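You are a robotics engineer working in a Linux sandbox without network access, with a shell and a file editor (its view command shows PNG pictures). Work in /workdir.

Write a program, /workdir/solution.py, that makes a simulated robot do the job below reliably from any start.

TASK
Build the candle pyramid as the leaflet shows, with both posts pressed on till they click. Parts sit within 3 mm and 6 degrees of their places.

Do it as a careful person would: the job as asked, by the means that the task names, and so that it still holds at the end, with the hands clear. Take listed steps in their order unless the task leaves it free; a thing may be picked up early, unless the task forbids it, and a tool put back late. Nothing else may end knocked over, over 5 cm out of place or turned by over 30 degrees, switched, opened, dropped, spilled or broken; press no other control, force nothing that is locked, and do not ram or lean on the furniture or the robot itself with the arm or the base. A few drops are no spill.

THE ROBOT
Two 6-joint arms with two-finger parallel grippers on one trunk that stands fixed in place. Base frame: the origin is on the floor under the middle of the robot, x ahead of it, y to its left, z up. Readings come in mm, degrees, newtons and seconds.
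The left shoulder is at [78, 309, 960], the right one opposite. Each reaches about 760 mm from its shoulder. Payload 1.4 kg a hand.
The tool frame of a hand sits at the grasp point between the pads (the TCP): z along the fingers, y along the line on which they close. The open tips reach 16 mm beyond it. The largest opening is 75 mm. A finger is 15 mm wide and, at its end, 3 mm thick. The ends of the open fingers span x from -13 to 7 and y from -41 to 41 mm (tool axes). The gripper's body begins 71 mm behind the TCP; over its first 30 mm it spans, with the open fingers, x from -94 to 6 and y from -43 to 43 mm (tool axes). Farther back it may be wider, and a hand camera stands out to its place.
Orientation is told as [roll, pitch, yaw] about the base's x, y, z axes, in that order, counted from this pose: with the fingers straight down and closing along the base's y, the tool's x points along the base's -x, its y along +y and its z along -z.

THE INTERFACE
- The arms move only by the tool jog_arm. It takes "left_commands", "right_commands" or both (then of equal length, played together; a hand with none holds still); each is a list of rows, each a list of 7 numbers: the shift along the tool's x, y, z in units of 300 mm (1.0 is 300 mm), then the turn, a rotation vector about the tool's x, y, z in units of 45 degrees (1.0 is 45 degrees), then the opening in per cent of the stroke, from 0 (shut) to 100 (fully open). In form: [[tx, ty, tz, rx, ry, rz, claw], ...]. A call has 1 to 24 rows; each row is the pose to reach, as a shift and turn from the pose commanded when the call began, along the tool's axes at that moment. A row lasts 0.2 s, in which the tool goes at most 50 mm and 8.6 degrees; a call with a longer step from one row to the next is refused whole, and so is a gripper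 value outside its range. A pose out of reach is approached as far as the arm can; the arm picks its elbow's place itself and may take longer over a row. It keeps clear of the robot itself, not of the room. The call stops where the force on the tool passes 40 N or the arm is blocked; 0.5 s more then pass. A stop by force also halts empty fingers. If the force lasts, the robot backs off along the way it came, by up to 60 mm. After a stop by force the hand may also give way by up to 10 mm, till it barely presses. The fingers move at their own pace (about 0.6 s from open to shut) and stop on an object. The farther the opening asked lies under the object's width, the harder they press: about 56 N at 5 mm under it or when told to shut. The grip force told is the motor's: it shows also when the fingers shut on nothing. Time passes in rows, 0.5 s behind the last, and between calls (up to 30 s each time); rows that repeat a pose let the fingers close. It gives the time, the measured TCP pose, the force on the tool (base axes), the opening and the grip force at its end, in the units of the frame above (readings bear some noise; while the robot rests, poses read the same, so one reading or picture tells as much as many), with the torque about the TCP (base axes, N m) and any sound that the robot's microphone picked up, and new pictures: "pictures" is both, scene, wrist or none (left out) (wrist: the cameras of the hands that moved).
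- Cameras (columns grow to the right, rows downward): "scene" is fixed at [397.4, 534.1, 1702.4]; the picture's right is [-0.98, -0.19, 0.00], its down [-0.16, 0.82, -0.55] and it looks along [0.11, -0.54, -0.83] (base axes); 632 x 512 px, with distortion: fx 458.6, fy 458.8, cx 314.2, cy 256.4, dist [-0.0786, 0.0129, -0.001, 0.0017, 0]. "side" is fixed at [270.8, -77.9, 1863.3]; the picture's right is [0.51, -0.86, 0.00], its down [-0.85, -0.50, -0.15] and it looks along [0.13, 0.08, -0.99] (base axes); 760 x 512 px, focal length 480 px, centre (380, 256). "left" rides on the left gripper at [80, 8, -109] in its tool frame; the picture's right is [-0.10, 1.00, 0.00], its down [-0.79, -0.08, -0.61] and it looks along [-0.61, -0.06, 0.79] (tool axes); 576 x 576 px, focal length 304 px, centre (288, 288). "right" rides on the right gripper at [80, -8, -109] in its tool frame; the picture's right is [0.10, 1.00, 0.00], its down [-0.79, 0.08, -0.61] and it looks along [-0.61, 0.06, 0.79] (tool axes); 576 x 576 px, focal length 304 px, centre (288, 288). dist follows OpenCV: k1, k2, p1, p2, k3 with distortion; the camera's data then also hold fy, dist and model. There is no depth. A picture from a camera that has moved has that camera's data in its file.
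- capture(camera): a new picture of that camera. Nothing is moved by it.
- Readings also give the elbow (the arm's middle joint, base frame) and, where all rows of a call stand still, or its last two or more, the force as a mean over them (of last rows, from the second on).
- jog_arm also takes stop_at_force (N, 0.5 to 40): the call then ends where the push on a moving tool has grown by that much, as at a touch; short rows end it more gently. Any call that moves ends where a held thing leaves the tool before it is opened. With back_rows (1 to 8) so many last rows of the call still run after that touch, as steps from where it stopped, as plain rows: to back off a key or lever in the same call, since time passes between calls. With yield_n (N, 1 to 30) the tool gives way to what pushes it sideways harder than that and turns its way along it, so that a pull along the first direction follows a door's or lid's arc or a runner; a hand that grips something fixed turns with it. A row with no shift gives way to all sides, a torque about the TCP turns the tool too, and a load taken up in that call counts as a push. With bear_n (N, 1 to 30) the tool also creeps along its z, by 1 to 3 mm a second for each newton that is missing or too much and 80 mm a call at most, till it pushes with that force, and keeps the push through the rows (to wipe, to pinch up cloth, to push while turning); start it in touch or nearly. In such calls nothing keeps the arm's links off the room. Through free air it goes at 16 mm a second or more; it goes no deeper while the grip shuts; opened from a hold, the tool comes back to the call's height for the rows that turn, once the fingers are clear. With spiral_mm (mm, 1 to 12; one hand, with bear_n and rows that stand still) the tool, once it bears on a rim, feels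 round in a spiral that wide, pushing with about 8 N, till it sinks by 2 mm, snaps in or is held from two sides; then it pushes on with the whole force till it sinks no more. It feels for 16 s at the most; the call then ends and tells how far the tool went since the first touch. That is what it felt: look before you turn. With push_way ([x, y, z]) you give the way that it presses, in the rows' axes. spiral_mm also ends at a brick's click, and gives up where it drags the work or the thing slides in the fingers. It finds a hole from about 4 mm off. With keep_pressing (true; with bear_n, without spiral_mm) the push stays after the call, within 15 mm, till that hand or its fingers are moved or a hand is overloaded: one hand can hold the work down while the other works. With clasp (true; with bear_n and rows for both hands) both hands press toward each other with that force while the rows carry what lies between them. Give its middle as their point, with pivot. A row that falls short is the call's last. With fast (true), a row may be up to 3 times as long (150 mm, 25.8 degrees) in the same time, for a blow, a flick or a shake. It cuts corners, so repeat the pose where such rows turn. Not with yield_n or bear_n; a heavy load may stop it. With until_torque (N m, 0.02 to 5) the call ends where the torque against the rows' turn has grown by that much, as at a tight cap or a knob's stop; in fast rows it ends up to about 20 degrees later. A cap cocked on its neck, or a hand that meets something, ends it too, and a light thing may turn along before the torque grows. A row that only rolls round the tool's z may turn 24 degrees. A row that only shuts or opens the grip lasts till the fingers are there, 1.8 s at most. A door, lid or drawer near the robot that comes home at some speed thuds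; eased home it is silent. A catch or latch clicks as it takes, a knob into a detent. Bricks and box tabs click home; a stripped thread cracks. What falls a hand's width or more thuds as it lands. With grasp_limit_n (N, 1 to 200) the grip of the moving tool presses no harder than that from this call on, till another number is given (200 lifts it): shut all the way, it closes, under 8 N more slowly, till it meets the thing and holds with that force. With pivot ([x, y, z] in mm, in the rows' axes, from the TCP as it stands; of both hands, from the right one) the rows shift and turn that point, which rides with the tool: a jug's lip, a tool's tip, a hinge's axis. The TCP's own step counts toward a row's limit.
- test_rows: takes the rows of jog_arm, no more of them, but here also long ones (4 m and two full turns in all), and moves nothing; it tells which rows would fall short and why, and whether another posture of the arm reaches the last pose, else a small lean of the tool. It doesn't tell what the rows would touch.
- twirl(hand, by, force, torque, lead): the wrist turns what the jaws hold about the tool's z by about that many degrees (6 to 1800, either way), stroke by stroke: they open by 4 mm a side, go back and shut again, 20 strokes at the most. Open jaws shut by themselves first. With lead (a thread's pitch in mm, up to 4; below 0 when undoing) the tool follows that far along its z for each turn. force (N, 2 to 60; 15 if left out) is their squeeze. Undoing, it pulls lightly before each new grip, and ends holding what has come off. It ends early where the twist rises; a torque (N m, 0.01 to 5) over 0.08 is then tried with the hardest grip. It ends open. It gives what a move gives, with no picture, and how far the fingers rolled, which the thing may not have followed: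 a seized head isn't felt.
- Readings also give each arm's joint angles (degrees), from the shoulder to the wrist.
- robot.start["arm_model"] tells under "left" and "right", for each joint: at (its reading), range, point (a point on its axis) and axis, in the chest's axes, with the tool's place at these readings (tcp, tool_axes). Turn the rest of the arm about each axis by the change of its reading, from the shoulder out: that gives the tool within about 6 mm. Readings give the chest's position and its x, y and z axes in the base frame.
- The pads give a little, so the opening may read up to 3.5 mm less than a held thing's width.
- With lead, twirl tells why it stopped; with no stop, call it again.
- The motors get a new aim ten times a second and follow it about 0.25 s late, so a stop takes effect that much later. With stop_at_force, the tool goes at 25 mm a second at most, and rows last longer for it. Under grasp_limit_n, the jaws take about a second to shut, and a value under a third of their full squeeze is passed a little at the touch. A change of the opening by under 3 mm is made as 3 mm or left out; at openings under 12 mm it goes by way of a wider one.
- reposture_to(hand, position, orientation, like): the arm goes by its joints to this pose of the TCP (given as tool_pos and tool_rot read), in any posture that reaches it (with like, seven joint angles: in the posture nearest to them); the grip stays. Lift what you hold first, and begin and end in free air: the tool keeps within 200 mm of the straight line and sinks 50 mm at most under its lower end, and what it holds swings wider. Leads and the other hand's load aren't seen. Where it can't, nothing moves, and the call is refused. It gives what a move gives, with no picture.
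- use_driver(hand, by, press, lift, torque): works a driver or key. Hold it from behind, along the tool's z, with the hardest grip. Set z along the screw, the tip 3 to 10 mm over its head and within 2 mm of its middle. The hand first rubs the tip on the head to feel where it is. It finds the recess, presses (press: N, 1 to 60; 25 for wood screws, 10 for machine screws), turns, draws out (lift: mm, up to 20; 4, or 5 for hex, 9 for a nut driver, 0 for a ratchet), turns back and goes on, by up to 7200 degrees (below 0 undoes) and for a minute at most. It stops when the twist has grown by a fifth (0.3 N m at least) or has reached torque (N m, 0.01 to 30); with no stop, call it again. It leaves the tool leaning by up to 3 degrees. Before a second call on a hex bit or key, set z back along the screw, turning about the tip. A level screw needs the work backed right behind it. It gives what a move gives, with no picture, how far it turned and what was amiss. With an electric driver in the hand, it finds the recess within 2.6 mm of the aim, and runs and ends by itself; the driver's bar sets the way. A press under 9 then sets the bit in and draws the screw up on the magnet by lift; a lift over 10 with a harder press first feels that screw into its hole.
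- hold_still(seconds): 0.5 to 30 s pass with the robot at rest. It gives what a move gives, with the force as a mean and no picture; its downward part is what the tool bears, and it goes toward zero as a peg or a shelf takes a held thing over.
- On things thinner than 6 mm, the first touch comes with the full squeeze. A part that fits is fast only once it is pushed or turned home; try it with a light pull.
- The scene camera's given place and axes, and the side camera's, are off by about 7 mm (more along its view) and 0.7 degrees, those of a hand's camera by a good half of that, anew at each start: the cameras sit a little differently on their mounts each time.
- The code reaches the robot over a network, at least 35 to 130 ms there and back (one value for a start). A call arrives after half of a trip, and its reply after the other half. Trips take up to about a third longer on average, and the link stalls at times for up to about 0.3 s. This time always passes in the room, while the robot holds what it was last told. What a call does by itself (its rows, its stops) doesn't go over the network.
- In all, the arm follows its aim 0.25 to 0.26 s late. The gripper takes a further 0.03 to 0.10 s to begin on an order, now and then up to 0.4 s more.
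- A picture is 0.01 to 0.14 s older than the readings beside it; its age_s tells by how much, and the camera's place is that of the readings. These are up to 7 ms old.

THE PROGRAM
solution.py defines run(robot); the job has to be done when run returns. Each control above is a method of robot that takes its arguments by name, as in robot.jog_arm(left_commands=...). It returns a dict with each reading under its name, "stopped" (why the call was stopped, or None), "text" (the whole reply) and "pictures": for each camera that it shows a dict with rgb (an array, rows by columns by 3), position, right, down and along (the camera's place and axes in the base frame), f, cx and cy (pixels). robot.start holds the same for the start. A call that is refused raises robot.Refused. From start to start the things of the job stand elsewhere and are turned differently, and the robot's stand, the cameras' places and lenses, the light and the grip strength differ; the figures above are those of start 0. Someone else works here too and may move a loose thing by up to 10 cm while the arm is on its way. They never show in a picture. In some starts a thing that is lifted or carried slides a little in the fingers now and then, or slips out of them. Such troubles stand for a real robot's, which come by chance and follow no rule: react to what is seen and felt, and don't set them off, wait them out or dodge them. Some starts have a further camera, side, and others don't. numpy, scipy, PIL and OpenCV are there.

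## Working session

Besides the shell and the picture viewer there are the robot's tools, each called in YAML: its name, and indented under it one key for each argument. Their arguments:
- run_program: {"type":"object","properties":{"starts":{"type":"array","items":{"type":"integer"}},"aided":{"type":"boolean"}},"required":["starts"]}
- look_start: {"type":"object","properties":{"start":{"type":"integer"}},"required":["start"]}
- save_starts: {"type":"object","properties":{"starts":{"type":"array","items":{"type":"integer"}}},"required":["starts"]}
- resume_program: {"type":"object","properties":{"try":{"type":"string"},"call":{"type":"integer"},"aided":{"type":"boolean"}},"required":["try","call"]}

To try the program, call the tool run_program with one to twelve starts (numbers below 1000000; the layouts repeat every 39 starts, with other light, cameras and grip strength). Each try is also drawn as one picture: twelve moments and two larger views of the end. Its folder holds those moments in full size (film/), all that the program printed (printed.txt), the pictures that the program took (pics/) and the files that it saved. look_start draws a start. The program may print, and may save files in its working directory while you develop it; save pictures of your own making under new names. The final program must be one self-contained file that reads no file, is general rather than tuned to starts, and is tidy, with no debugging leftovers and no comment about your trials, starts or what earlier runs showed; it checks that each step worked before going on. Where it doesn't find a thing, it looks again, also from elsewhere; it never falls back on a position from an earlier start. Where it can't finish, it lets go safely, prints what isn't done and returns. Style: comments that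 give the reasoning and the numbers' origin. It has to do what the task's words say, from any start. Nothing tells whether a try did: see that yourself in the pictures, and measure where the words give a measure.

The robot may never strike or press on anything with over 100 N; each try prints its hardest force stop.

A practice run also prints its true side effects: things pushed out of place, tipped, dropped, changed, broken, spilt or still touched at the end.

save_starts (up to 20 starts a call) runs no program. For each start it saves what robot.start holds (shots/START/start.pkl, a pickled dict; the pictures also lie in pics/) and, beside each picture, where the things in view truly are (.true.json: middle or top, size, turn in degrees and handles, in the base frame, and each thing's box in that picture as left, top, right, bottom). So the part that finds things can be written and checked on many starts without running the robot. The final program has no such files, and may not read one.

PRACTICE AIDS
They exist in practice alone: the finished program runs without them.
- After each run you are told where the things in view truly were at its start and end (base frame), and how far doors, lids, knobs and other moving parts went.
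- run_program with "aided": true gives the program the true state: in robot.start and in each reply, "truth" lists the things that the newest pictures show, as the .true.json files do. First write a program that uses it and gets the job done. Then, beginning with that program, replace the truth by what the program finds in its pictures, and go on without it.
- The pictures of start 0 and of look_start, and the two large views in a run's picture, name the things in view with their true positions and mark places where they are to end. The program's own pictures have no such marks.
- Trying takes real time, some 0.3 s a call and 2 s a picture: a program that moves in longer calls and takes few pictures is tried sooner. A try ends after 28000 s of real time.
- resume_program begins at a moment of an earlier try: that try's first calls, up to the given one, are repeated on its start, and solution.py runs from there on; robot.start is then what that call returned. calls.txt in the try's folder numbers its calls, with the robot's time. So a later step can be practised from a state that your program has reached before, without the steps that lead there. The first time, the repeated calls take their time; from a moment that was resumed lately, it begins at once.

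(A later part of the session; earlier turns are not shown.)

```bash
cd /workdir && cat src/30_shapes.py src/40_vision.py
```

```text
# --------------------------------------------------------------------------------------------
# The things' shapes. Sizes are in mm, measured by fitting these outlines to calibrated pictures.
# --------------------------------------------------------------------------------------------

TABLE, TRAY = 740.0, 749.0


def lathe(*profile, at=(0, 0), rims=(), drawn=True):
    """A turned piece: (radius, height) from the bottom up. Rims are further circles that show,
    such as a bore's mouth. A piece that is not drawn only hides things and is kept clear of."""
    return np.array(profile, float), np.array([*at, 0.0]), rims, drawn


class Kind:
    """A shape, with its z axis up and its origin under it, prepared for drawing its outline.

    marks are heights on the axis around which, out to about patch, the thing shows a colour.
    rests are the leans at which it may lie, each with the origin's height over the ground."""

    def __init__(self, name, pieces, colour=None, marks=(), patch=6, rests=((0, 0),), block=None,
                 period=0):
        self.name, self.colour, self.marks, self.patch, self.rests = name, colour, marks, patch, rests
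        self.period = period  # degrees after which the shape repeats about z; 0 if it is round
        cones, flanks, creases = [], [], []
        for profile, at, rims, drawn in pieces:
            for (r0, z0), (r1, z1) in zip(profile, profile[1:]):
                if z1 > z0:
                    slope = (r1 - r0) / (z1 - z0)
                    cones.append((*at[:2], z0, z1, r0, slope))
                    count = drawn * int((z1 - z0) ** 0.75 * 0.8 + 0.3)
                    flanks += [(*at[:2], z0 + rise, r0 + slope * rise, slope)
                               for rise in (np.arange(count) + 0.5) * (z1 - z0) / max(count, 1)]
            sides = np.diff(np.r_[[[0, profile[0, 1]]], profile, [[0, profile[-1, 1]]]], axis=0)
            normals = sides[:, ::-1] * [1, -1] / norm(sides, axis=1)[:, None]
            if drawn:
                creases += [self.crease(at, *corner, *normals[i:i + 2])
                            for i, corner in enumerate(profile)]
            creases += [self.crease(at, *rim, (0, 1), (0, -1)) for rim in rims]
        if block:
            creases += self.block_edges(np.array(block, float))
        self.cones, self.flanks = np.array(cones), np.reshape(flanks, (-1, 5))
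        self.creases = np.concatenate(creases) if creases else np.zeros((0, 4, 3))
        self.height = self.cones[:, 3].max()
        self.radii = self.cones[:, 4] + np.maximum(
            self.cones[:, 5] * (self.cones[:, 3] - self.cones[:, 2]), 0)
        self.radius = (norm(self.cones[:, :2], axis=1) + self.radii).max()
        # Points all over the surface, to keep a carried thing clear of others.
        self.skin = np.concatenate([
            circle(radius, 6 + int(radius / 2.5), z) + (x, y, 0) for x, y, z0, z1, r0, slope in cones
            for z in np.linspace(z0, z1, 2 + int((z1 - z0) / 20))
            for radius in np.arange(r0 + slope * (z - z0), 0, -25)])

    @staticmethod
    def crease(at, radius, height, below, above):
        """Points of a circle, each with its tangent and the normals of the faces that meet there."""
        out, up = circle(1, int(10 * np.sqrt(radius))), np.array([0, 0, 1.0])
        return np.stack([at + radius * out + height * up, np.cross(up, out),
                         below[0] * out + below[1] * up, above[0] * out + above[1] * up], 1)

    @staticmethod
    def block_edges(size):
        edges, axes = [], np.eye(3)
        for i, j, k in ((0, 1, 2), (1, 2, 0), (2, 0, 1)):
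            for a, b in ((1, 1), (1, -1), (-1, 1), (-1, -1)):
                middle = (a * axes[j] + b * axes[k] + axes[2]) * size / 2
                edges.append([(middle + axes[i] * size * part, axes[i] * a * b, a * axes[j], b * axes[k])
                              for part in np.linspace(-0.45, 0.45, int(size[i] ** 0.65))])
        return edges

    def outline(self, eye):
        """Points and tangents of the edges that face an eye: creases and the cones' contours."""
        points, tangents, first, second = np.swapaxes(self.creases, 0, 1)
        faces = ((eye - points) * first).sum(1) > 0, ((eye - points) * second).sum(1) > 0
        convex = (np.cross(first, second) * tangents).sum(1) * np.where(self.period == 180, 0, 1) <= 1e-9
        sharp = (first * second).sum(1) < 0.85
        keep = (faces[0] ^ faces[1]) & convex | faces[0] & faces[1] & sharp
        toward = eye - self.flanks[:, :3]
        radius, slope = self.flanks[:, 3:4], self.flanks[:, 4:5]
        cosine = (radius + slope * toward[:, 2:]) / norm(toward[:, :2], axis=1, keepdims=True)
        grazed = abs(cosine[:, 0]) < 1
        points, tangents = [points[keep]], [tangents[keep]]
        for side in (-1, 1):
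            angle = np.radians(bearing(toward)) + side * np.arccos(np.clip(cosine[:, 0], -1, 1))
            out = np.c_[np.cos(angle), np.sin(angle), 0 * angle]
            points.append((self.flanks[:, :3] + radius * out)[grazed])
            tangents.append((slope * out + [0, 0, 1])[grazed])
        return np.concatenate(points), np.concatenate(tangents)


RINGS = [(70, 55), (70, -55), (-70, 55), (-70, -55)]
POST_PEGS = [(0, 70), (0, -70)]
SINGER_PEGS = circle(33, 3)[:, :2]

BASE = Kind("base", [
    lathe((108, 6), (108, 18.7), (105, 22)),
    lathe((15.7, 22), (15.7, 27.5), (2.9, 27.5), (2.9, 40.4), (1.3, 42)),
    *[lathe((15.55, 22), (15.55, 30), at=at, rims=[(12.3, 30)]) for at in RINGS],
    *[lathe((4, 22), (4, 34.5), (2.5, 36), at=at) for at in POST_PEGS]],
    "brass", marks=[27], patch=13, period=180)
CUP = Kind("cup", [lathe((10.3, 0), (10.3, 9), (17, 11), (17, 13), (9.6, 13), (9.6, 27.3),
                         rims=[(8, 27.3)])],
           "brass", marks=[13], patch=14, rests=[(0, 0), (54, 8.3), (115, 20.2)])
SINGER = Kind("singer", [lathe((9.5, 0), (8.8, 28.5), (5, 33.5), (6.8, 37.5), (6.4, 43.5), (8.4, 43.5),
                               (8.4, 44.6), (5.9, 44.6), (5.9, 51.8), rims=[(8.8, 28.5)])],
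              "red", marks=[6, 18], patch=9, rests=[(0, 0), (90, 9.5), (60, 8.2)])
CANDLE = Kind("candle", [lathe((7, 0), (7, 62.5), (2, 72.7)), lathe((1, 72), (1, 78), drawn=False)],
              "brass", marks=[24, 40, 56], rests=[(0, 0), (90, 7)])
TURNTABLE = Kind("turntable", [
    lathe((50, 1.5), (50, 6.6)), lathe((8.8, 6.6), (8.8, 39.6), rims=[(6.8, 39.6)]),
    *[lathe((2.7, 6.6), (2.7, 14.7), (1.7, 15.7), at=at) for at in SINGER_PEGS]],
    "green", marks=[6], patch=40, period=120)
POST = Kind("post", [lathe((9.9, 0), (9.9, 32), (7.5, 35.5), (9.9, 40.5), (7.5, 46.5), (9.9, 50.2),
                           (9.9, 150.3), (3.85, 150.3), (3.85, 167), (1.9, 170))],
            "wood", marks=[60, 90, 120, 145], rests=[(0, 0), (90, 9.9)])
BAR = Kind("bar", [
    lathe((7.3, 13.5), (7.3, 18), rims=[(5.8, 18)]),
    *[lathe((11.5, 0), (11.5, 13.5), at=(0, y), drawn=False, rims=[(4.15, 13.5)] * (abs(y) == 70))
      for y in (-76, -70, -52, -35, -17, 0, 17, 35, 52, 70, 76)]],
    "brass", marks=[17], block=(24, 172, 13.5), period=180)
SPINDLE = Kind("spindle", [lathe((2.35, 0), (2.35, 150), (6.8, 150), (6.8, 165.8), (2.2, 165.8),
                                 (2.2, 178.5), (1.1, 180.5))],
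               "brass", marks=[158], rests=[(0, 0), (88, 2.4)])
FAN = Kind("fan", [lathe((13.7, 11.5), (13.7, 17.3), (8.6, 20.2), (8.6, 35.3), (4.9, 39.6)),
                   lathe((83, 0), (83, 11), drawn=False)], "red", marks=[18, 30], patch=10)
# Candles and the spindle come standing in wooden holders, which stay on the trays.
HOLDERS = {CANDLE: Kind("holder", [lathe((12, 0), (12, 14), drawn=False)]),
           SPINDLE: Kind("holder", [lathe((10.5, 0), (10.5, 40), drawn=False)])}


class Thing:
    def __init__(self, kind, pose):
        self.kind, self.pose, self.score = kind, pose, 0.0
        self.failures = 0  # grows, per arm and hold, with each try at it that goes wrong
        self.host = self.seat = None  # once built in: the thing that it sits on, and where

    def middle(self):
        return carry(self.pose, (0, 0, self.kind.height / 2))

    def extent(self):
        return np.hypot(self.kind.radius, self.kind.height / 2)

    def hides(self, points, eye):
        """Which points' sight lines cut one of the cones, shrunk so that its own edges stay."""
        lengths = norm(eye - points, axis=1, keepdims=True)
        way = (eye - points) / lengths
        close = norm(np.cross(self.middle() - points, way), axis=1) < self.extent()
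        if close.any():
            x, y, z0, z1, r0, slope = self.kind.cones.T
            px, py, pz = carry(inv(self.pose), points[close]).T[..., None]
            dx, dy, dz = (way[close] @ self.pose[:3, :3] + 1e-9).T[..., None]
            ends = (z0 + 0.1 - pz) / dz, (z1 - 0.1 - pz) / dz
            enter = np.maximum(np.minimum(*ends), 0.3)
            leave = np.minimum(np.maximum(*ends), lengths[close])
            px, py, r, dr = px - x, py - y, r0 - 0.35 + slope * (pz - z0), slope * dz
            a, b, c = dx * dx + dy * dy - dr * dr, px * dx + py * dy - r * dr, px * px + py * py - r * r
            inside = [(a * s + 2 * b) * s + c < 0
                      for s in (enter, leave, np.clip(-b / (a + 1e-12), enter, leave))]
            close[close] = (np.any(inside, 0) & (leave > enter)).any(1)
        return close

    def distance(self, points):
        """From points to the thing, its cones taken as cylinders; negative inside."""
        x, y, z0, z1 = self.kind.cones.T[:4]
        px, py, pz = carry(inv(self.pose), points).T[..., None]
        out, beyond = np.hypot(px - x, py - y) - self.kind.radii, np.maximum(z0 - pz, pz - z1)
        return (np.hypot(np.maximum(out, 0), np.maximum(beyond, 0))
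                + np.minimum(np.maximum(out, beyond), 0)).min(1)


def hand_spheres(width):
    """Groups of spheres (x, y, z, radius) that fill the hand, in the tool frame: two fingers, the
    body, the wrist and the camera on its stalk. The fingers were measured in side views."""
    finger = []
    for z in (14.5, 9, 2, -7, -18, -31, -46, -62):
        back, radius = [np.interp(z, (-62, -50, -10, 16), sizes)
                        for sizes in ((-90, -66, -30, -7), (13, 12.2, 3.7, 1.5))]
        finger += [(x, width / 2 + radius, z, radius)
                   for x in np.linspace(back + radius, 7 - radius, 4)]
    body = [(x, y, -85, 20) for x in (-77, -44, -11) for y in (-27, 0, 27)]
    wrist = [(-44, 0, z, 32) for z in (-115, -145, -175)]
    camera = [(x, 0, -122, 7) for x in (0, 15, 30, 45, 60)] + [(87, 0, -118, 24)]
    return [np.array(group) for group in (finger, np.multiply(finger, (1, -1, 1, 1)), body, wrist, camera)]


def arm_spheres(arm, q, width):
    """The hand's groups and the forearm in the base frame, for one set of angles or a stack."""
    elbow, wrist, tool = arm.links(q)
    forearm = np.array([(x, 0, min(x, 60), 42) for x in (0, 50, 100, 150, 200, 245)])
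    frames = [tool] * 5 + [elbow, wrist]
    groups = hand_spheres(width) + [forearm, np.array([(35, 0, 0, 40), (74, 0, 0, 42)])]
    return [(carry(frame, group[:, :3]), group[:, 3]) for frame, group in zip(frames, groups)]


# --------------------------------------------------------------------------------------------
# Pictures, and fitting outlines to them
# --------------------------------------------------------------------------------------------

def sample(image, pixels):
    return cv2.remap(image, pixels.astype(np.float32), None, cv2.INTER_LINEAR,
                     borderMode=cv2.BORDER_REPLICATE)


class Picture:
    """A hand camera's picture. Its pose starts as the arm's calibration has it."""

    def __init__(self, arm, raw, arms):
        self.arm, self.rgb, self.focal = arm, raw["rgb"], raw["f"]
        self.centre = np.array([raw["cx"], raw["cy"]]) - 0.5
        self.postures = {each: (each.q.copy(), each.width) for each in arms}
        # The square root evens out the contrast of edges in light and in shadow.
        self.tone = cv2.GaussianBlur(np.sqrt(self.rgb.astype(np.float32) + 4), (0, 0), 0.6)
        across, down = (cv2.Sobel(self.tone, -1, *order) / 8 for order in ((1, 0), (0, 1)))
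        # Edge strength with its doubled direction, so that both polarities count alike.
        grain = cv2.GaussianBlur(np.dstack([(across ** 2 - down ** 2).sum(2),
                                            (2 * across * down).sum(2)]), (0, 0), 0.8)
        self.grain = grain / (norm(grain, axis=2, keepdims=True) + 0.06)
        self.refresh()

    def reckoned(self):
        return self.arm.links(self.postures[self.arm][0])[2] @ self.arm.mount

    def refresh(self):
        """Takes over the latest calibration, and masks what the arms cover."""
        self.pose = self.reckoned()
        self.masked = np.zeros(self.rgb.shape[:2], np.uint8)
        for arm, posture in self.postures.items():
            for centres, radii in arm_spheres(arm, *posture)[:4 if arm is self.arm else None]:
                corners = (centres[:, None] + (1.25 * radii + 1.2)[:, None, None]
                           * (circle(1, 8) @ self.pose[:3, :3].T)).reshape(-1, 3)
                pixels, depths = self.project(corners)
                if (depths > 15).sum() > 2:
                    hull = cv2.convexHull(pixels[depths > 15].round().astype(np.int32))
                    cv2.fillConvexPoly(self.masked, hull, 1)

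    def project(self, points):
        local = (points - self.pose[:3, 3]) @ self.pose[:3, :3]
        return local[..., :2] / np.maximum(local[..., 2:], 1) * self.focal + self.centre, local[..., 2]

    def shows(self, points, things=()):
        pixels, depths = self.project(points)
        shown = (depths > 30) & ((pixels > 4) & (pixels < len(self.rgb) - 5)).all(1)
        shown[shown] = self.masked[tuple(pixels[shown].round().astype(int).T[::-1])] == 0
        for thing in things:
            shown[shown] = ~thing.hides(points[shown], self.pose[:3, 3])
        return shown

    def edges(self, thing, others):
        """A thing's visible edge points: places, pixels, normals in the picture, and the rates at
        which a shift in space moves them along these normals."""
        eye = self.pose[:3, 3]
        points, tangents = thing.kind.outline(carry(inv(thing.pose), eye))
        points, tangents = carry(thing.pose, points), tangents @ thing.pose[:3, :3].T
        way = (thing.middle() - eye) / norm(thing.middle() - eye)
        shown = self.shows(points, [thing] + [
            other for other in others if other is not thing
            and norm(np.cross(other.middle() - eye, way)) < other.extent() + thing.extent()])
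        points, tangents = points[shown], tangents[shown]
        pixels, depths = self.project(points)
        planes = np.cross(points - eye, tangents)
        planes /= norm(planes @ self.pose[:3, :2], axis=1, keepdims=True) + 1e-9
        return points, pixels, planes @ self.pose[:3, :2], planes * self.focal / depths[:, None]

    def search(self, pixels, normals, spread):
        """For each point the offset of the likeliest edge along its normal, and its weight."""
        offsets = np.arange(-int(5 * spread + 4), int(5 * spread + 5)) / 2
        line = pixels[:, None] + normals[:, None] * offsets[:, None]
        sideways = normals[:, None, ::-1] * [1, -1]
        tones = sum(sample(self.tone, line + side * sideways) for side in (-1, 0, 1)) / 3
        slopes = norm(tones[:, 3:] - tones[:, :-3], axis=2) / 1.5
        before, slope, after = slopes[:, :-2], slopes[:, 1:-1], slopes[:, 2:]
        peak = (slope >= before) & (slope > after)
        places = offsets[2:-3] + 0.25 + 0.25 * peak * (before - after) / np.minimum(
            before - 2 * slope + after, -1e-6)
        best = np.arange(len(pixels)), (peak * slope * np.exp(-0.5 * (places / spread) ** 2)).argmax(1)
        strength = (peak * slope)[best] ** 2
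        return places[best], strength / (strength + 0.25)


def fit(pictures, things, movers, others, spreads=(3, 2, 1.5, 1, 1)):
    """Moves things and cameras till the things' outlines lie on the pictures' edges.

    Each mover is (members, frame, sigmas): its members move as one, and sigmas say how far it may
    be off along and about the frame's axes. Sets each thing's score, the share of its visible
    outline that meets an edge, and returns how many outline points were visible."""
    prior = np.concatenate([sigmas for _, _, sigmas in movers]).astype(float) ** -2
    frames, total = [frame for _, frame, _ in movers], np.zeros(len(prior))
    for spread in spreads:
        rows, offsets, weights, owners = [], [], [], []
        for picture in pictures:
            for number, thing in enumerate(things):
                points, pixels, normals, rates = picture.edges(thing, others)
                if len(points):
                    offset, weight = picture.search(pixels, normals, spread)
                    rows.append(np.hstack([
                        ((thing in members) - (picture in members)) * np.c_[
                            rates @ frame[:3, :3],
                            np.radians(np.cross(points - frame[:3, 3], rates)) @ frame[:3, :3]]
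                        for (members, _, _), frame in zip(movers, frames)]))
                    offsets, weights, owners = [*offsets, offset], [*weights, weight], [
                        *owners, np.full(len(points), number)]
        if not rows:
            for thing in things:
                thing.score = 0.0
            return 0
        rows, offsets, weights, owners = map(np.concatenate, (rows, offsets, weights, owners))
        step = np.zeros(len(prior))
        for _ in range(5):
            trust = weights / (1 + ((offsets - rows @ step) / (0.4 * spread)) ** 2) / spread ** 2
            step = np.linalg.solve(rows.T @ (rows * trust[:, None]) + np.diag(prior),
                                   rows.T @ (trust * offsets) - prior * total)
        total += step
        for index, (members, _, _) in enumerate(movers):
            moved = frames[index] @ nudged(np.eye(4), step[6 * index:6 * index + 6], np.zeros(3))
            for member in members:
                member.pose = moved @ inv(frames[index]) @ member.pose
            frames[index] = moved
    hits = weights * (abs(offsets - rows @ step) < 0.8)
    for number, thing in enumerate(things):
        thing.score = hits[owners == number].sum() / ((owners == number).sum() + 10)
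    return len(offsets)


def snap(pictures, thing, others, steps=8, levels=(0,)):
    """Shifts a thing over the ground to where its outline best meets edges of the same direction.
    This reaches farther than fit(). Returns the mean agreement."""
    views = [(picture, *picture.edges(thing, others)[1:]) for picture in pictures]
    nearest = min(norm(picture.pose[:3, 3] - thing.middle()) for picture in pictures)
    shifts = np.arange(-steps, steps + 1) * nearest / 180
    grid = np.stack(np.meshgrid(shifts, shifts, levels), -1).reshape(-1, 3)
    votes, count = np.zeros(len(grid)), 10
    for picture, pixels, normals, _ in views:
        if len(pixels):
            moves = picture.project(thing.middle() + grid)[0] - picture.project(thing.middle())[0]
            doubled = np.c_[normals[:, 0] ** 2 - normals[:, 1] ** 2, 2 * normals.prod(1)]
            votes += np.maximum((sample(picture.grain, pixels + moves[:, None]) * doubled).sum(2), 0).sum(1)
            count += len(pixels)
    best = np.argmax(votes - 1e-3 * norm(grid, axis=1))
    thing.pose = shift(*grid[best]) @ thing.pose
    return votes[best] / count
```

```bash
cd /workdir && cat src/50_finding.py
```

```text
# --------------------------------------------------------------------------------------------
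# Calibrating, and finding things
# --------------------------------------------------------------------------------------------

# Middle and half width of each material in (log red/green, log blue/green), the table being grey.
COLOURS = {"brass": ((0.27, -0.87), (0.3, 0.45)), "red": ((1.2, 0.0), (0.55, 0.35)),
           "green": ((-0.5, -0.3), (0.36, 0.25)), "wood": ((0.36, -0.27), (0.2, 0.18)),
           "grey": ((0.0, 0.0), (0.12, 0.12))}
GROUND_LEVEL = (TABLE + TRAY) / 2
GROUND = np.stack(np.broadcast_arrays(*np.ogrid[130:780:3, -620:620:3], GROUND_LEVEL), -1)


def hues(picture, points):
    rgb = picture.tone[tuple(picture.project(points)[0].round().astype(int).T[::-1])]
    return 2 * np.log(rgb[:, ::2] / rgb[:, 1:2])


def balance_colours(arm, pictures, base):
    """Takes the bare table around the base as the camera's grey."""
    points = carry(base.pose, circle(BASE.radius + 14, 120))
    arm.grey = np.median(np.concatenate(
        [hues(each, points[each.shows(points, [base])]) for each in pictures if each.arm is arm]), 0)


def votes(pictures, points, colour, things=()):
    """For each point, how many pictures show the colour there, and how many show the point."""
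    middle, width = COLOURS[colour]
    ayes, views = np.zeros((2, len(points)))
    for picture in pictures:
        shown = picture.shows(points, things)
        if shown.any():
            views += shown
            ayes[shown] += norm((hues(picture, points[shown]) - picture.arm.grey - middle) / width, axis=1) < 1
    return ayes, views


def find_mount(arm, pictures):
    """Corrects the camera's place on the hand by where it sees the open fingers' tips. In the
    brightest of several pictures the fingers alone stay dark."""
    left, top, zoom = 130, 200, 4
    tone = np.max([each.tone.mean(2) for each in pictures], 0)[top:top + 130, left:-left]
    tone = cv2.resize(tone, None, fx=zoom, fy=zoom, interpolation=cv2.INTER_CUBIC)
    dark = tone < np.percentile(tone, (5, 60)) @ (0.6, 0.4)
    _, labels, stats, _ = cv2.connectedComponentsWithStats(dark.astype(np.uint8))
    tips = []
    for label in 1 + np.argsort(-stats[1:, cv2.CC_STAT_AREA])[:2]:
        blob = np.argwhere(labels == label)[:, ::-1]
        tips.append(list((blob[blob[:, 1] < blob[:, 1].min() + 3 * zoom].mean(0) + 0.5) / zoom - 0.5))
    tips = (np.array(sorted(tips)) + (left, top) - pictures[0].centre) / pictures[0].focal

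    def misses(step):
        local = carry(inv(shift(*step) @ arm.mount), [(5.5, -39.3, 15.3), (5.5, 39.3, 15.3)])
        return (local[:, :2] / local[:, 2:] - tips).ravel()
    arm.mount = shift(*least_squares(misses, np.zeros(3)).x) @ arm.mount


def calibrate(arms, sightings, base):
    """Fits the joints' errors, the trunk's height and lean, and the base's place to the poses in
    which the cameras saw the base. The table is level, and its height is TABLE, by definition."""
    mounts, start = [arm.mount for arm in arms], base.pose
    # Expected values and their spread. The task tells of 2 to 6 degrees in all at the hand, and of
    # 0.4 degrees for a camera; the arms' weight leans the trunk by about a degree.
    usual = np.r_[[*np.zeros(6), *SAG, 0, 0, 0] * 2, 0, 0, -0.9, 0, 0, 0]
    sigmas = np.r_[[*[3] * 6, *[0.4] * 6] * 2, 8, 0.3, 0.4, 200, 200, 30]

    def misses(values):
        trunk = nudged(np.eye(4), np.r_[0, 0, values[24:27], 0], np.array([0, 0, 960]))
        for arm, mount, own in zip(arms, mounts, values[:24].reshape(2, 12)):
            arm.flaws, arm.trunk = own[:9], trunk
            arm.mount = nudged(mount, np.r_[0, 0, 0, own[9:]], np.zeros(3))
        base.pose = shift(*values[-3:-1]) @ start @ turn("z", values[-1])
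        # A sighting is good to about 0.7 mm and 0.15 degrees, the gears' play included.
        errors = np.ravel([gap(picture.reckoned() @ seen, base.pose, base.pose[:3, 3])
                           / ([0.7] * 3 + [0.15] * 3) for picture, seen in sightings])
        return np.r_[errors / (1 + (errors / 3) ** 2) ** 0.25, (values - usual) / sigmas]
    return misses(least_squares(misses, usual, x_scale=sigmas).x)[:-30].reshape(-1, 6)


def rest_poses(kind, rest, place):
    """The ways in which a thing may lie in one of its rests with its marks over a place."""
    tilt, rise = rest
    yaws = np.arange(0, 360, 20) if tilt else np.arange(0, kind.period or 1, 340 / kind.radius)
    poses = turn("z", yaws) @ turn("y", tilt)
    poses[:, :3, 3] = place - carry(poses, [(0, 0, np.mean(kind.marks))])[:, 0]
    poses[:, 2, 3] = GROUND_LEVEL + rise
    return poses


def resting(thing, across=6, up=2, tilt=None):
    """The mover for a thing that rests on the ground; one that stands is close to level."""
    tilt = tilt or (1.5 if lean(thing.pose) < 5 else 12)
    return [thing], shift(*thing.middle()), (across, across, up, tilt, tilt, 10)


def candidates(pictures, kind, others):
    """Places on the ground, best first, over which the pictures agree on the kind's colour."""
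    blobs = []
    for marks in [kind.marks] + [[rise] for tilt, rise in kind.rests if tilt > 85 and kind is not CUP]:
        ayes, views = np.mean([votes(pictures, GROUND.reshape(-1, 3) + (0, 0, mark), kind.colour)
                               for mark in marks], 0)
        share = (ayes / (views + 0.5)).reshape(GROUND.shape[:2])
        # A patch of the right size stands out from its surroundings; a cloth of that colour doesn't.
        blobs.append(cv2.GaussianBlur(share, (0, 0), kind.patch / 5)
                     - cv2.GaussianBlur(share, (0, 0), kind.patch * 0.8))
    share = blobs[0] if len(blobs) == 1 else np.maximum(blobs[0], 0.8 * blobs[1])
    peaks = (share == cv2.dilate(share, np.ones((11, 11)))) & (share > 0.04)
    return GROUND[peaks][np.argsort(-share[peaks])]


def sight_base(picture, guess=None):
    """The base's pose as one picture shows it, though the camera may be 7 degrees off."""
    best = Thing(BASE, None)
    for place in candidates([picture], BASE, [])[:10] if guess is None else [None]:
        tries = [Thing(BASE, pose) for pose in ([guess] if place is None else
                                                rest_poses(BASE, (0, -4.5), place)[::4])]
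        for thing in sorted(tries, key=lambda thing: -snap([picture], thing, []))[:2]:
            count = fit([picture], [thing], [resting(thing, 30, 30, 6)], [], (8, 6, 5, 4, 3, 2, 1.5, 1, 1))
            thing.score *= min(count / 350, 1)
            best = max(best, thing, key=lambda thing: thing.score)
        if best.score > 0.55:
            break
    return best


def plausible(pictures, thing, others):
    """1 if a thing shows its colour and has table or tray around it, as folds of cloth have not."""
    patch = np.concatenate([circle(thing.kind.patch, 12, mark) for mark in thing.kind.marks])
    ayes, views = votes(pictures, carry(thing.pose, patch), thing.kind.colour, others)
    around = circle(thing.extent() + 10, 24, GROUND_LEVEL) + thing.middle() * (1, 1, 0)
    bare, seen = np.sum([votes(pictures, around, colour, [thing, *others]) for colour in ("grey", "wood")], (0, 2))
    return min(ayes.sum() / (views.sum() + 1) / 0.25, 1) * min((2 * bare + 4) / (seen + 4) / 0.75, 1) ** 2


def refine(pictures, thing, others):
    """Fits a resting thing to pictures whose cameras may each be a little off."""
    pictures = [copy(picture) for picture in pictures]
    cameras = [([each], each.pose, (1, 1, 0.5, 0.1, 0.1, 0.1)) for each in pictures] * (len(pictures) > 1)
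    return fit(pictures, [thing], [resting(thing), *cameras], others)


def recognise(pictures, kind, place, others):
    """The best reading of what the nearest pictures show at a place as a thing of this kind."""
    mark = np.r_[place[:2], GROUND_LEVEL + np.mean(kind.marks)]
    pictures = sorted((each for each in pictures if each.shows(mark[None], others)[0]),
                      key=lambda each: norm(each.pose[:3, 3] - mark))[:4]
    best = Thing(kind, shift(*mark))
    for rest in kind.rests if pictures else []:
        tries = [Thing(kind, pose) for pose in rest_poses(kind, rest, place)]
        hiding = others + [Thing(HOLDERS[kind], shift(*place[:2], TRAY))
                           for _ in range(kind in HOLDERS and not rest[0])]
        levels = TABLE - GROUND_LEVEL, TRAY - GROUND_LEVEL
        for thing in sorted(tries, key=lambda thing: -snap(pictures, thing, hiding, 7, levels))[:2]:
            count = refine(pictures, thing, hiding)
            thing.score *= min(count / 150, 1) * plausible(pictures, thing, hiding)
            best = max(best, thing, key=lambda thing: thing.score)
    return best
```

```bash
cd /workdir && cat src/60_bench.py src/70_plan.py
```

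```text
# --------------------------------------------------------------------------------------------
# The bench: what stands where, and how the arms get about
# --------------------------------------------------------------------------------------------

# Large things come first, as they hide the small ones.
PARTS = {TURNTABLE: 1, FAN: 1, POST: 2, SPINDLE: 1, CANDLE: 4, BAR: 1, SINGER: 3, CUP: 4}
# Hand poses (x, y, yaw, tilt) from which the left camera covers its half of the table.
SURVEY = [(240, 500, 10, 0), (360, 480, 10, 10), (450, 380, 0, 25), (340, 340, 0, 5),
          (450, 190, -15, 25), (360, 170, -15, 10), (260, 170, -15, 0), (220, 330, 0, 0)]
SURVEY_HEIGHT = 985  # the tips then pass 35 mm over the spindle, the tallest loose thing
PARKED = np.array([-35.0, -22, 112, 62, 90, 0])
MARGIN = 22  # kept in fast moves, which stray by up to about 10 mm


def cell(points):
    """Index into maps of the GROUND grid."""
    index = np.round((points[..., :2] - GROUND[0, 0, :2]) / 3).astype(int)
    return tuple(np.moveaxis(np.clip(index, 0, np.subtract(GROUND.shape[:2], 1)), -1, 0))


def spheres(arm, q, width, loaded=True):
    """All of an arm's spheres and the points of its load, as centres and radii."""
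    groups = arm_spheres(arm, q, width)
    if arm.load and loaded:
        skin = arm.load.kind.skin
        groups.append((carry(arm.links(q)[2] @ arm.grip, skin), np.zeros(len(skin))))
    return np.concatenate([c for c, _ in groups], -2), np.concatenate([r for _, r in groups])


class Bench:
    def __init__(self, robot):
        self.robot, self.arms = robot, [Arm(robot, side) for side in ("left", "right")]
        self.things, self.base = [], None
        # Until the table has been searched, all of it counts as full of tall things.
        self.floor = np.full(GROUND.shape[:2], TRAY + SPINDLE.height - 5)
        self.room = np.zeros(GROUND.shape[:2])

    def other(self, arm):
        return self.arms[arm is self.arms[0]]

    def built(self):
        return [self.base] + [thing for thing in self.things if thing.host]

    def loose(self, kind):
        return [thing for thing in self.things if thing.kind is kind and not thing.host]

    def look(self, arm):
        raw = self.robot.capture(camera=arm.side)["pictures"][arm.side]
        arm.note_pose(camera_pose(raw) @ inv(arm.given_mount))
        if arm.load:
            arm.load.pose = arm.tool @ arm.grip
        return Picture(arm, raw, self.arms)

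    def clearance(self, arm, q, width, handled=None):
        """For a stack of postures, the distances from things and from the ground; the robot's own
        parts count as things. In planning for a thing to be handled, that thing, any load and the
        other arm, which can make way, are left out."""
        centres, radii = spheres(arm, q, width, not handled)
        x, y, z = np.moveaxis(centres, -1, 0)
        platform = np.maximum(x - 165, z - 865)
        shoulders = np.maximum(np.hypot(x - 60, abs(y) - 300) - 60, z - 1020)
        room = np.minimum((np.minimum(platform, shoulders) - radii).min(1), 50)
        for thing in self.things:
            if thing is not handled and thing is not arm.load:
                near = norm(centres - thing.middle(), axis=2) - radii < thing.extent() + room[:, None]
                if near.any():
                    distances = np.full(near.shape, np.inf)
                    distances[near] = thing.distance(centres[near])
                    room = np.minimum(room, (distances - radii).min(1))
        if not handled:
            other = self.other(arm)
            room = np.minimum(room, apart((centres, radii), spheres(other, other.q, other.width)))
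        return room, (z - radii - self.floor[cell(centres)]).min(1)

    def free(self, arm, q):
        """The room that an arm as it is, with its load, would have in a stack of postures."""
        return np.minimum(*self.clearance(arm, q, arm.width))

    def route(self, arm, goal):
        """The shortest chain of joint-space lines to a posture that keeps the margin, or as much
        of it as its ends allow. Lines are only checked once a shortest chain uses them."""
        ends = np.array([arm.q, goal])
        tools, rooms = arm.links(ends)[2], self.free(arm, ends)
        lifted, allowed = arm.angles(shift(z=np.array([[15, 35, 60, 100, 150, 210]]).T) @ tools)
        bent = (ends[:, None] + list(product((-14, 0, 14), (-45, -28, -14, -5), (-20, 0, 20, 40),
                                             (-30, 0, 30), [0], [0]))).reshape(-1, 6)
        vias = np.r_[lifted[allowed], bent[((bent > LOWEST) & (bent < HIGHEST)).all(1)]]

        def clear(q):
            away = cdist(arm.links(q)[2][:, :3, 3], tools[:, :3, 3])
            return self.free(arm, q) > np.minimum((rooms - 1.5 + 0.12 * away).min(1), MARGIN)
        nodes = np.r_[ends, vias[clear(vias)]]
        places = arm.links(nodes)[2][:, :3, 3]
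        lengths = cdist(places, places) + 2 * cdist(nodes, nodes)
        costs, checked = lengths + 80, set()
        for _ in range(600):
            before, chain = dijkstra(costs, indices=0, return_predecessors=True)[1], [1]
            while chain[0] > 0:
                chain.insert(0, before[chain[0]])
            if chain[0] < 0:
                break
            for i, j in sorted(set(zip(chain, chain[1:])) - checked):
                if not clear(np.linspace(nodes[i], nodes[j], 3 + int(lengths[i, j] / 14))).all():
                    costs[i, j] = costs[j, i] = np.inf
                    break
                checked.add((i, j))
            else:
                return nodes[chain[1:]]
        raise Hitch(f"the {arm.side} arm finds no clear way")

    def travel(self, arm, goal, rest=3):
        *vias, goal = self.route(arm, goal)
        for q in vias:
            arm.follow([q], 36)
        arm.follow([goal], 36, rest)

    def park(self, arm):
        if abs(arm.q - PARKED).max() > 5:
            self.travel(arm, PARKED, rest=0)

    def viewpoints(self, arm, target, ranges):
        """Free postures in which the camera has a target in the part of its picture that the
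        fingers leave open."""
        yaw, tilt, far, above, aside = np.transpose(list(product(
            np.arange(-130, 71, 12) * arm.sign, range(-8, 73, 10), ranges, (14, 27), (-18, 0, 18))))
        tools = hand_pose((0, 0, 0), yaw, tilt)
        eyes = tools @ arm.mount @ turn("x", above) @ turn("y", aside)
        tools[:, :3, 3] = target - eyes[:, :3, 2] * far[:, None] - eyes[:, :3, 3]
        q, allowed = arm.angles(tools)
        return q[allowed][self.free(arm, q[allowed]) > MARGIN + 3]

    def best_view(self, arm, points, ranges, beside=None, spare=None):
        """Goes to where the camera sees most of some points, from close by and across the sight
        line from an earlier camera. spare is a posture that the other arm is going to take."""
        target, other = points.mean(0), self.other(arm)
        q = self.viewpoints(arm, target, ranges)
        if spare is not None:
            q = q[apart(spheres(arm, q, arm.width), spheres(other, spare, STROKE)) > MARGIN]
        eyes = (arm.links(q)[2] @ arm.mount)[:, :3, 3]
        starts, ends = np.tile(points, (len(q), 1)), np.repeat(eyes, len(points), 0)
        hidden = np.any([thing.hides(starts, ends) for thing in self.things], 0)
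        ways = (ends - starts) / norm(ends - starts, axis=1, keepdims=True)
        for centres, radii in arm_spheres(other, other.q, other.width):
            along = np.maximum(ways @ centres.T - (ways * starts).sum(1, keepdims=True), 0)
            hidden |= (cdist(starts, centres) ** 2 - along ** 2 < (1.25 * radii + 2) ** 2).any(1)
        ranges = norm(eyes - target, axis=1)
        merits = (1.05 - hidden.reshape(len(q), len(points)).mean(1)) / ranges
        if beside is not None:
            merits *= 0.1 + norm(np.cross(eyes - target, beside - target), axis=1) / ranges / norm(beside - target)
        for best in np.argsort(-merits * (1 - norm(q - arm.q, axis=1) / 1500))[:12:4]:
            with suppress(Hitch):
                return self.travel(arm, q[best])
        raise Hitch(f"the {arm.side} camera finds no viewpoint")

    def inspect(self, place):
        """Close pictures of a place from two sides, as far as the nearer arm gets there."""
        arm, pictures = self.arms[int(place[1] < 0)], []
        self.park(self.other(arm))
        with suppress(Hitch):
            for _ in range(2):
                self.best_view(arm, place + circle(22, 8), (200, 250, 310, 380),
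                               pictures[0].pose[:3, 3] if pictures else None)
                pictures.append(self.look(arm))
        return pictures

    def tour(self):
        """Pictures of the whole table, from those of the survey poses that are free."""
        pictures = []
        for arm in self.arms:
            self.park(self.other(arm))
            for x, y, yaw, tilt in SURVEY:
                q = arm.angles(hand_pose((x, y * arm.sign, SURVEY_HEIGHT), yaw * arm.sign, tilt))[0]
                if self.free(arm, q[None])[0] > MARGIN:
                    self.travel(arm, q)
                    pictures.append(self.look(arm))
        return pictures

    def sight(self, pictures, sightings):
        """Adds the base's pose in each picture that shows it well, and calibrates by them all."""
        for picture in pictures:
            picture.refresh()
            seen = sight_base(picture, self.base.pose if self.things else None)
            if picture not in sightings and seen.score > 0.5:
                self.base = self.base or Thing(BASE, shift(*seen.pose[:2, 3], TABLE)
                                               @ turn("z", bearing(seen.pose[:, 0])))
                flipped = seen.pose[:3, 0] @ self.base.pose[:3, 0] < 0
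                sightings[picture] = inv(picture.pose) @ seen.pose @ turn("z", 180 * flipped)
        if not sightings:
            raise Hitch("the pyramid's base is not to be seen")
        calibrate(self.arms, sightings.items(), self.base)
        self.things = [self.base]

    def survey(self):
        """Calibrates both arms on the base, then finds the parts and the trays."""
        pictures, sightings = self.tour(), {}
        for arm in self.arms:
            find_mount(arm, [each for each in pictures if each.arm is arm])
        self.sight(pictures, sightings)
        for arm in self.arms[::-1]:
            self.park(self.other(arm))
            # Postures that differ as much as can be tell the joints' errors apart.
            choice = self.viewpoints(arm, self.base.middle(), (300, 350, 410))
            chosen = [choice[np.argmin(norm(choice - choice.mean(0), axis=1))]]
            while len(chosen) < 6:
                scale = np.array([2, 2, 2, 1, 1, 0.6])
                chosen.append(choice[cdist(choice * scale, chosen * scale).min(1).argmax()])
            while chosen:
                self.travel(arm, chosen.pop(cdist([arm.q], chosen).argmin()))
                pictures.append(self.look(arm))
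        for _ in range(2):
            self.sight([each for each in pictures if each not in sightings], sightings)
        for picture in pictures:
            picture.refresh()
        for arm in self.arms:
            balance_colours(arm, pictures, self.base)
        for kind in PARTS:
            self.find(pictures, kind)
            if len(self.loose(POST) + self.loose(SPINDLE)) == 3:
                self.floor[:] = TRAY + CANDLE.height + 10  # what is still unknown is no taller
        self.map_floor(pictures)

    def find(self, pictures, kind):
        """Adds the best matches for those things of a kind that are not accounted for. A weak
        match is looked at from close by first."""
        missing = PARTS[kind] - sum(thing.kind is kind for thing in self.things)
        matches = []
        for place in candidates(pictures, kind, self.things)[:missing + 14] if missing else []:
            mark = place[None] + (0, 0, np.mean(kind.marks))
            if all(thing.distance(mark)[0] > 0 for thing in self.things):
                matches.append(recognise(pictures, kind, place, self.things))
            if sum(match.score > 0.6 for match in matches) > missing:
                break
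        doubtful = [match for match in matches if 0.15 < match.score < 0.6]
        while missing and matches:
            match = max(matches, key=lambda thing: thing.score)
            matches.remove(match)
            if any(thing.distance(match.middle()[None])[0] < 1 for thing in self.things):
                continue
            if match in doubtful:
                place = carry(match.pose, (0, 0, np.mean(kind.marks)))
                pictures += self.inspect(place)
                matches.append(recognise(pictures, kind, place, self.things))
            elif match.score > 0.36:
                missing -= 1
                self.things.append(match)
                if kind in HOLDERS and lean(match.pose) < 10:
                    self.things.append(Thing(HOLDERS[kind], shift(*match.pose[:2, 3], TRAY)))

    def map_floor(self, pictures):
        """Tells trays from table by colour; hidden ground is taken to be like the nearest seen."""
        shares = []
        for colour, height in (("grey", TABLE), ("wood", TRAY)):
            ayes, views = votes(pictures, GROUND.reshape(-1, 3) + (0, 0, height - GROUND_LEVEL), colour, self.things)
            shares.append(cv2.GaussianBlur((ayes / (views + 0.3)).reshape(GROUND.shape[:2]), (0, 0), 0.8))
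        table, tray = shares[0] > 0.55, cv2.morphologyEx(
            np.uint8(shares[1] > 0.45), cv2.MORPH_OPEN, np.ones((4, 4))) > 0
        hidden = cv2.dilate(np.uint8(views.reshape(table.shape) < 1), np.ones((5, 5))) > 0
        strange = cv2.morphologyEx(np.uint8(~(table | tray | hidden)), cv2.MORPH_OPEN, np.ones((5, 5))) > 0
        tray = tray[tuple(distance_transform_edt(~(table | tray), return_indices=True)[1])]
        self.floor = np.where(cv2.dilate(np.uint8(tray), np.ones((2, 2))), TRAY, TABLE)
        # The room's floor may look like the table, so only the ground among the things is trusted.
        rims = np.concatenate([thing.middle() + circle(thing.kind.radius + 25, 16) for thing in self.things])
        among = cv2.fillConvexPoly(np.zeros(tray.shape, np.uint8),
                                   cv2.convexHull(np.int32(cell(rims)[::-1]).T), 1) > 0
        # How far the ground around each place is flat and bare.
        self.room = 3 * sum(distance_transform_edt(among & ~strange & level) for level in (tray, ~tray))


def apart(first, second):
    """The least distance between a stack of sphere sets and one other set, less a berth of 15 mm."""
    (centres, radii), (others, sizes) = first, second
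    pairs = cdist(centres.reshape(-1, 3), others) - sizes
    return (pairs.min(1).reshape(centres.shape[:2]) - radii).min(1) - 15


# --------------------------------------------------------------------------------------------
# Planning: which arm holds a thing how, and where it is put down on the way
# --------------------------------------------------------------------------------------------

# Per kind: the height of the grip on the axis, how far toward the fingertips that point lies, the
# thickness there, and a cost for the less secure grips.
GRIPS = {BASE: [(37, 10, 5.8, 0)],
         CUP: [(21, 10, 19.2, 0), (24, 10.5, 19.2, 0.3), (12, 8, 34, 1), (12, 11, 34, 1.5)],
         TURNTABLE: [(29, 7, 17.6, 0)],
         SINGER: [(20, 8, 18.2, 0), (25, 9, 17.8, 0.3), (23, 12, 18, 0.6)],
         CANDLE: [(50, 7, 14, 0), (52, 12, 14, 1)],
         POST: [(130, 4, 19.8, 0), (105, 4, 19.8, 0.4), (130, 11, 19.8, 1)],
         BAR: [(8, 10, 24, 0), (10, 10, 24, 0.2), (12, 10, 24, 0.5)],
         SPINDLE: [(160, 10, 13.6, 0), (160, 12, 13.6, 0.6)],
         FAN: [(28, 9, 17.2, 0), (30.5, 10, 17.2, 0.3)]}
GAP = 6  # the least room between an open finger and the thing
HOVER = 20  # between the fingertips and a thing's top, or a thing and its seat, at the first look
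EXTRA_MOVE = 5  # the cost of putting a thing down and taking it anew


class Holds:
    """The ways to hold a kind. A hold fixes the tool to the thing, but for a spin about the thing's
    axis, which is chosen anew at each place."""

    def __init__(self, kind):
        offsets = np.arange(-60, 61, 20) if kind is BAR else [0]
        pitches = np.arange(-148, 149, 4) if len(kind.rests) > 1 else np.arange(-40, 61, 4)
        height, beyond, width, cost, offset, pitch = np.transpose(
            [(*grip, offset, pitch) for grip in GRIPS[kind] for offset in offsets for pitch in pitches])
        tools = shift(offset, 0, height) @ turn("y", -pitch) @ FINGERS_DOWN @ shift(z=-beyond)
        self.spins = turn("z", (90, 270) if kind is BAR else np.arange(0, 360, 12))
        self.tries = self.spins
        if kind is BAR:
            # Taken a little askew, the bar swings into line with the pads; that gains reach.
            self.tries = np.concatenate([self.spins @ shift(z=8) @ turn("z", yaw) @ turn("x", roll) @ shift(z=-8)
                                         for yaw in (0, -10, 10) for roll in (0, -6, 6, -12, 12)])
        thing, fits = Thing(kind, np.eye(4)), []
        for tool, thickness in zip(self.spins[0] @ tools, width):
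            hand = np.concatenate(hand_spheres(thickness + 4))
            fits.append((thing.distance(carry(tool, hand[:, :3])) - hand[:, 3]).min() > 0.7)
        self.tools, self.widths, self.costs = tools[fits], width[fits], (cost + (offset / 60) ** 2)[fits]
        self.pads = beyond[fits]


HOLDS = {kind: Holds(kind) for kind in GRIPS}


def levelled(pose):
    """A round thing's pose, spun about its axis so that its y axis is level."""
    return shift(*pose[:3, 3]) @ turn("z", bearing(pose[:, 2])) @ turn("y", lean(pose))


def rise_over(thing, pose, tools):
    """How far above its grip the hand waits, so that the fingertips are over the thing's top."""
    top = carry(pose, thing.kind.skin)[:, 2].max()
    return np.maximum(top - tools[..., 2, 3], 5) + 12 + HOVER


def efforts(bench, arm, thing, pose, depth=None, only=slice(None)):
    """Per hold, the cost of having it on a thing at a pose, and the tool pose that goes with it.
    depth is how far the thing is to be lowered into a seat; None means that it is to be taken."""
    holds = HOLDS[thing.kind]
    spins = holds.tries if depth is None else holds.spins
    tools = (pose if thing.kind.period else levelled(pose)) @ spins @ holds.tools[only, None]
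    widths = np.broadcast_to(holds.widths[only, None], tools.shape[:2]) + 2 * GAP
    rises = np.maximum(rise_over(thing, pose, tools), (depth or 0) + HOVER)
    q, allowed = arm.angles(tools)
    high, reached = arm.angles(shift(z=rises) @ tools)
    allowed &= reached & (tools[..., 2, 2] < -0.4)
    # Near its joints' limits, and with the elbow nearly straight, an arm is hard to steer.
    slack = np.min([q - LOWEST, HIGHEST - q, high - LOWEST, HIGHEST - high], 0) / (8, 8, 25, 8, 20, 12)
    costs = 2 * (np.maximum(1 - slack, 0) ** 2).sum(-1) + ((q[..., 4] - 90) / 70) ** 2 + (q[..., 5] / 130) ** 2
    costs += ((lean(tools @ FINGERS_DOWN) - 10) / 40) ** 2
    if thing.kind is BAR:
        costs += (Rotation.from_matrix(spins[:, :3, :3] @ np.tile(inv(holds.spins), (len(spins) // 2, 1, 1))[
            :, :3, :3]).magnitude() / 0.15) ** 2
    costs[~allowed] = np.inf
    for postures in (q, (q + high) / 2, high):
        for width in np.unique(widths):
            pick = np.isfinite(costs) & (widths == width)
            if pick.any():
                things, ground = bench.clearance(arm, postures[pick], width, thing)
                costs[pick] += np.where((things < 2.5) | (ground < 0.5), np.inf, 3 * np.maximum(
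                    1 - things / 14, 0) ** 2 + np.maximum(1 - ground / 4, 0) ** 2)
    best = np.arange(len(costs)), costs.argmin(1)
    return costs[best], tools[best]


def stops(bench, thing, rests):
    """Poses in which a thing could be put down: on bare, flat ground, well spread, near the robot."""
    needed = thing.kind.radius + 12 if rests == thing.kind.rests[:1] else thing.extent() + 12
    places = GROUND[::4, ::4][bench.room[::4, ::4] > needed] * (1, 1, 0)
    places[:, 2] = bench.floor[cell(places)]
    room = np.min([other.distance(places + (0, 0, height)) for other in bench.things if other is not thing
                   for height in (5, 20)], 0) - thing.kind.radius
    merits = np.minimum(room, 60) - norm(abs(places[:, :2]) - (350, 200), axis=1) / 8
    poses = []
    while len(poses) < 150 and (room > 15).any():
        place = places[np.where(room > 15, merits, -np.inf).argmax()]
        room[norm(places - place, axis=1) < 45 + 12 * len(rests)] = 0
        for tilt, rise in rests:
            for yaw in range(0, 360, 45) if tilt else range(0, 180, 30) if thing.kind is BAR else [0]:
                pose = turn("z", yaw) @ turn("y", tilt)
                poses.append(shift(*place + (0, 0, rise) - carry(pose, (0, 0, thing.kind.height / 2)) * (1, 1, 0)) @ pose)
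    return poses


def plan(bench, thing, goal, depth):
    """The first move of the cheapest way to get a thing to a goal pose, as (cost, arm, hold, stop).
    stop is None if the move ends at the goal. Stops are tried only if the direct way is poor."""
    def both(pose, depth):
        return np.array([efforts(bench, arm, thing, pose, depth)[0] for arm in bench.arms]
                        ) + HOLDS[thing.kind].costs / 2
    start, end = both(thing.pose, None) + thing.failures, both(goal, depth)
    poses, tables = [None], [end]
    for rests in (None, thing.kind.rests[:1], thing.kind.rests[1:2]):
        for pose in stops(bench, thing, rests) if rests else []:
            poses.append(pose)
            tables.append(both(pose, 0))
        onward = np.r_[0, np.full(len(poses) - 1, np.inf)]
        for _ in range(3):
            arriving = (tables + onward[:, None, None]).min(0)
            onward[1:] = EXTRA_MOVE + (tables + arriving).min((1, 2))[1:]
        totals = start + tables + onward[:, None, None]
        if totals.min() < (7 if rests is None else 20) or not np.isfinite(start).any():
            break
    stop, side, hold = np.unravel_index(totals.argmin(), totals.shape)
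    return totals.min(), bench.arms[side], hold, poses[stop]
```

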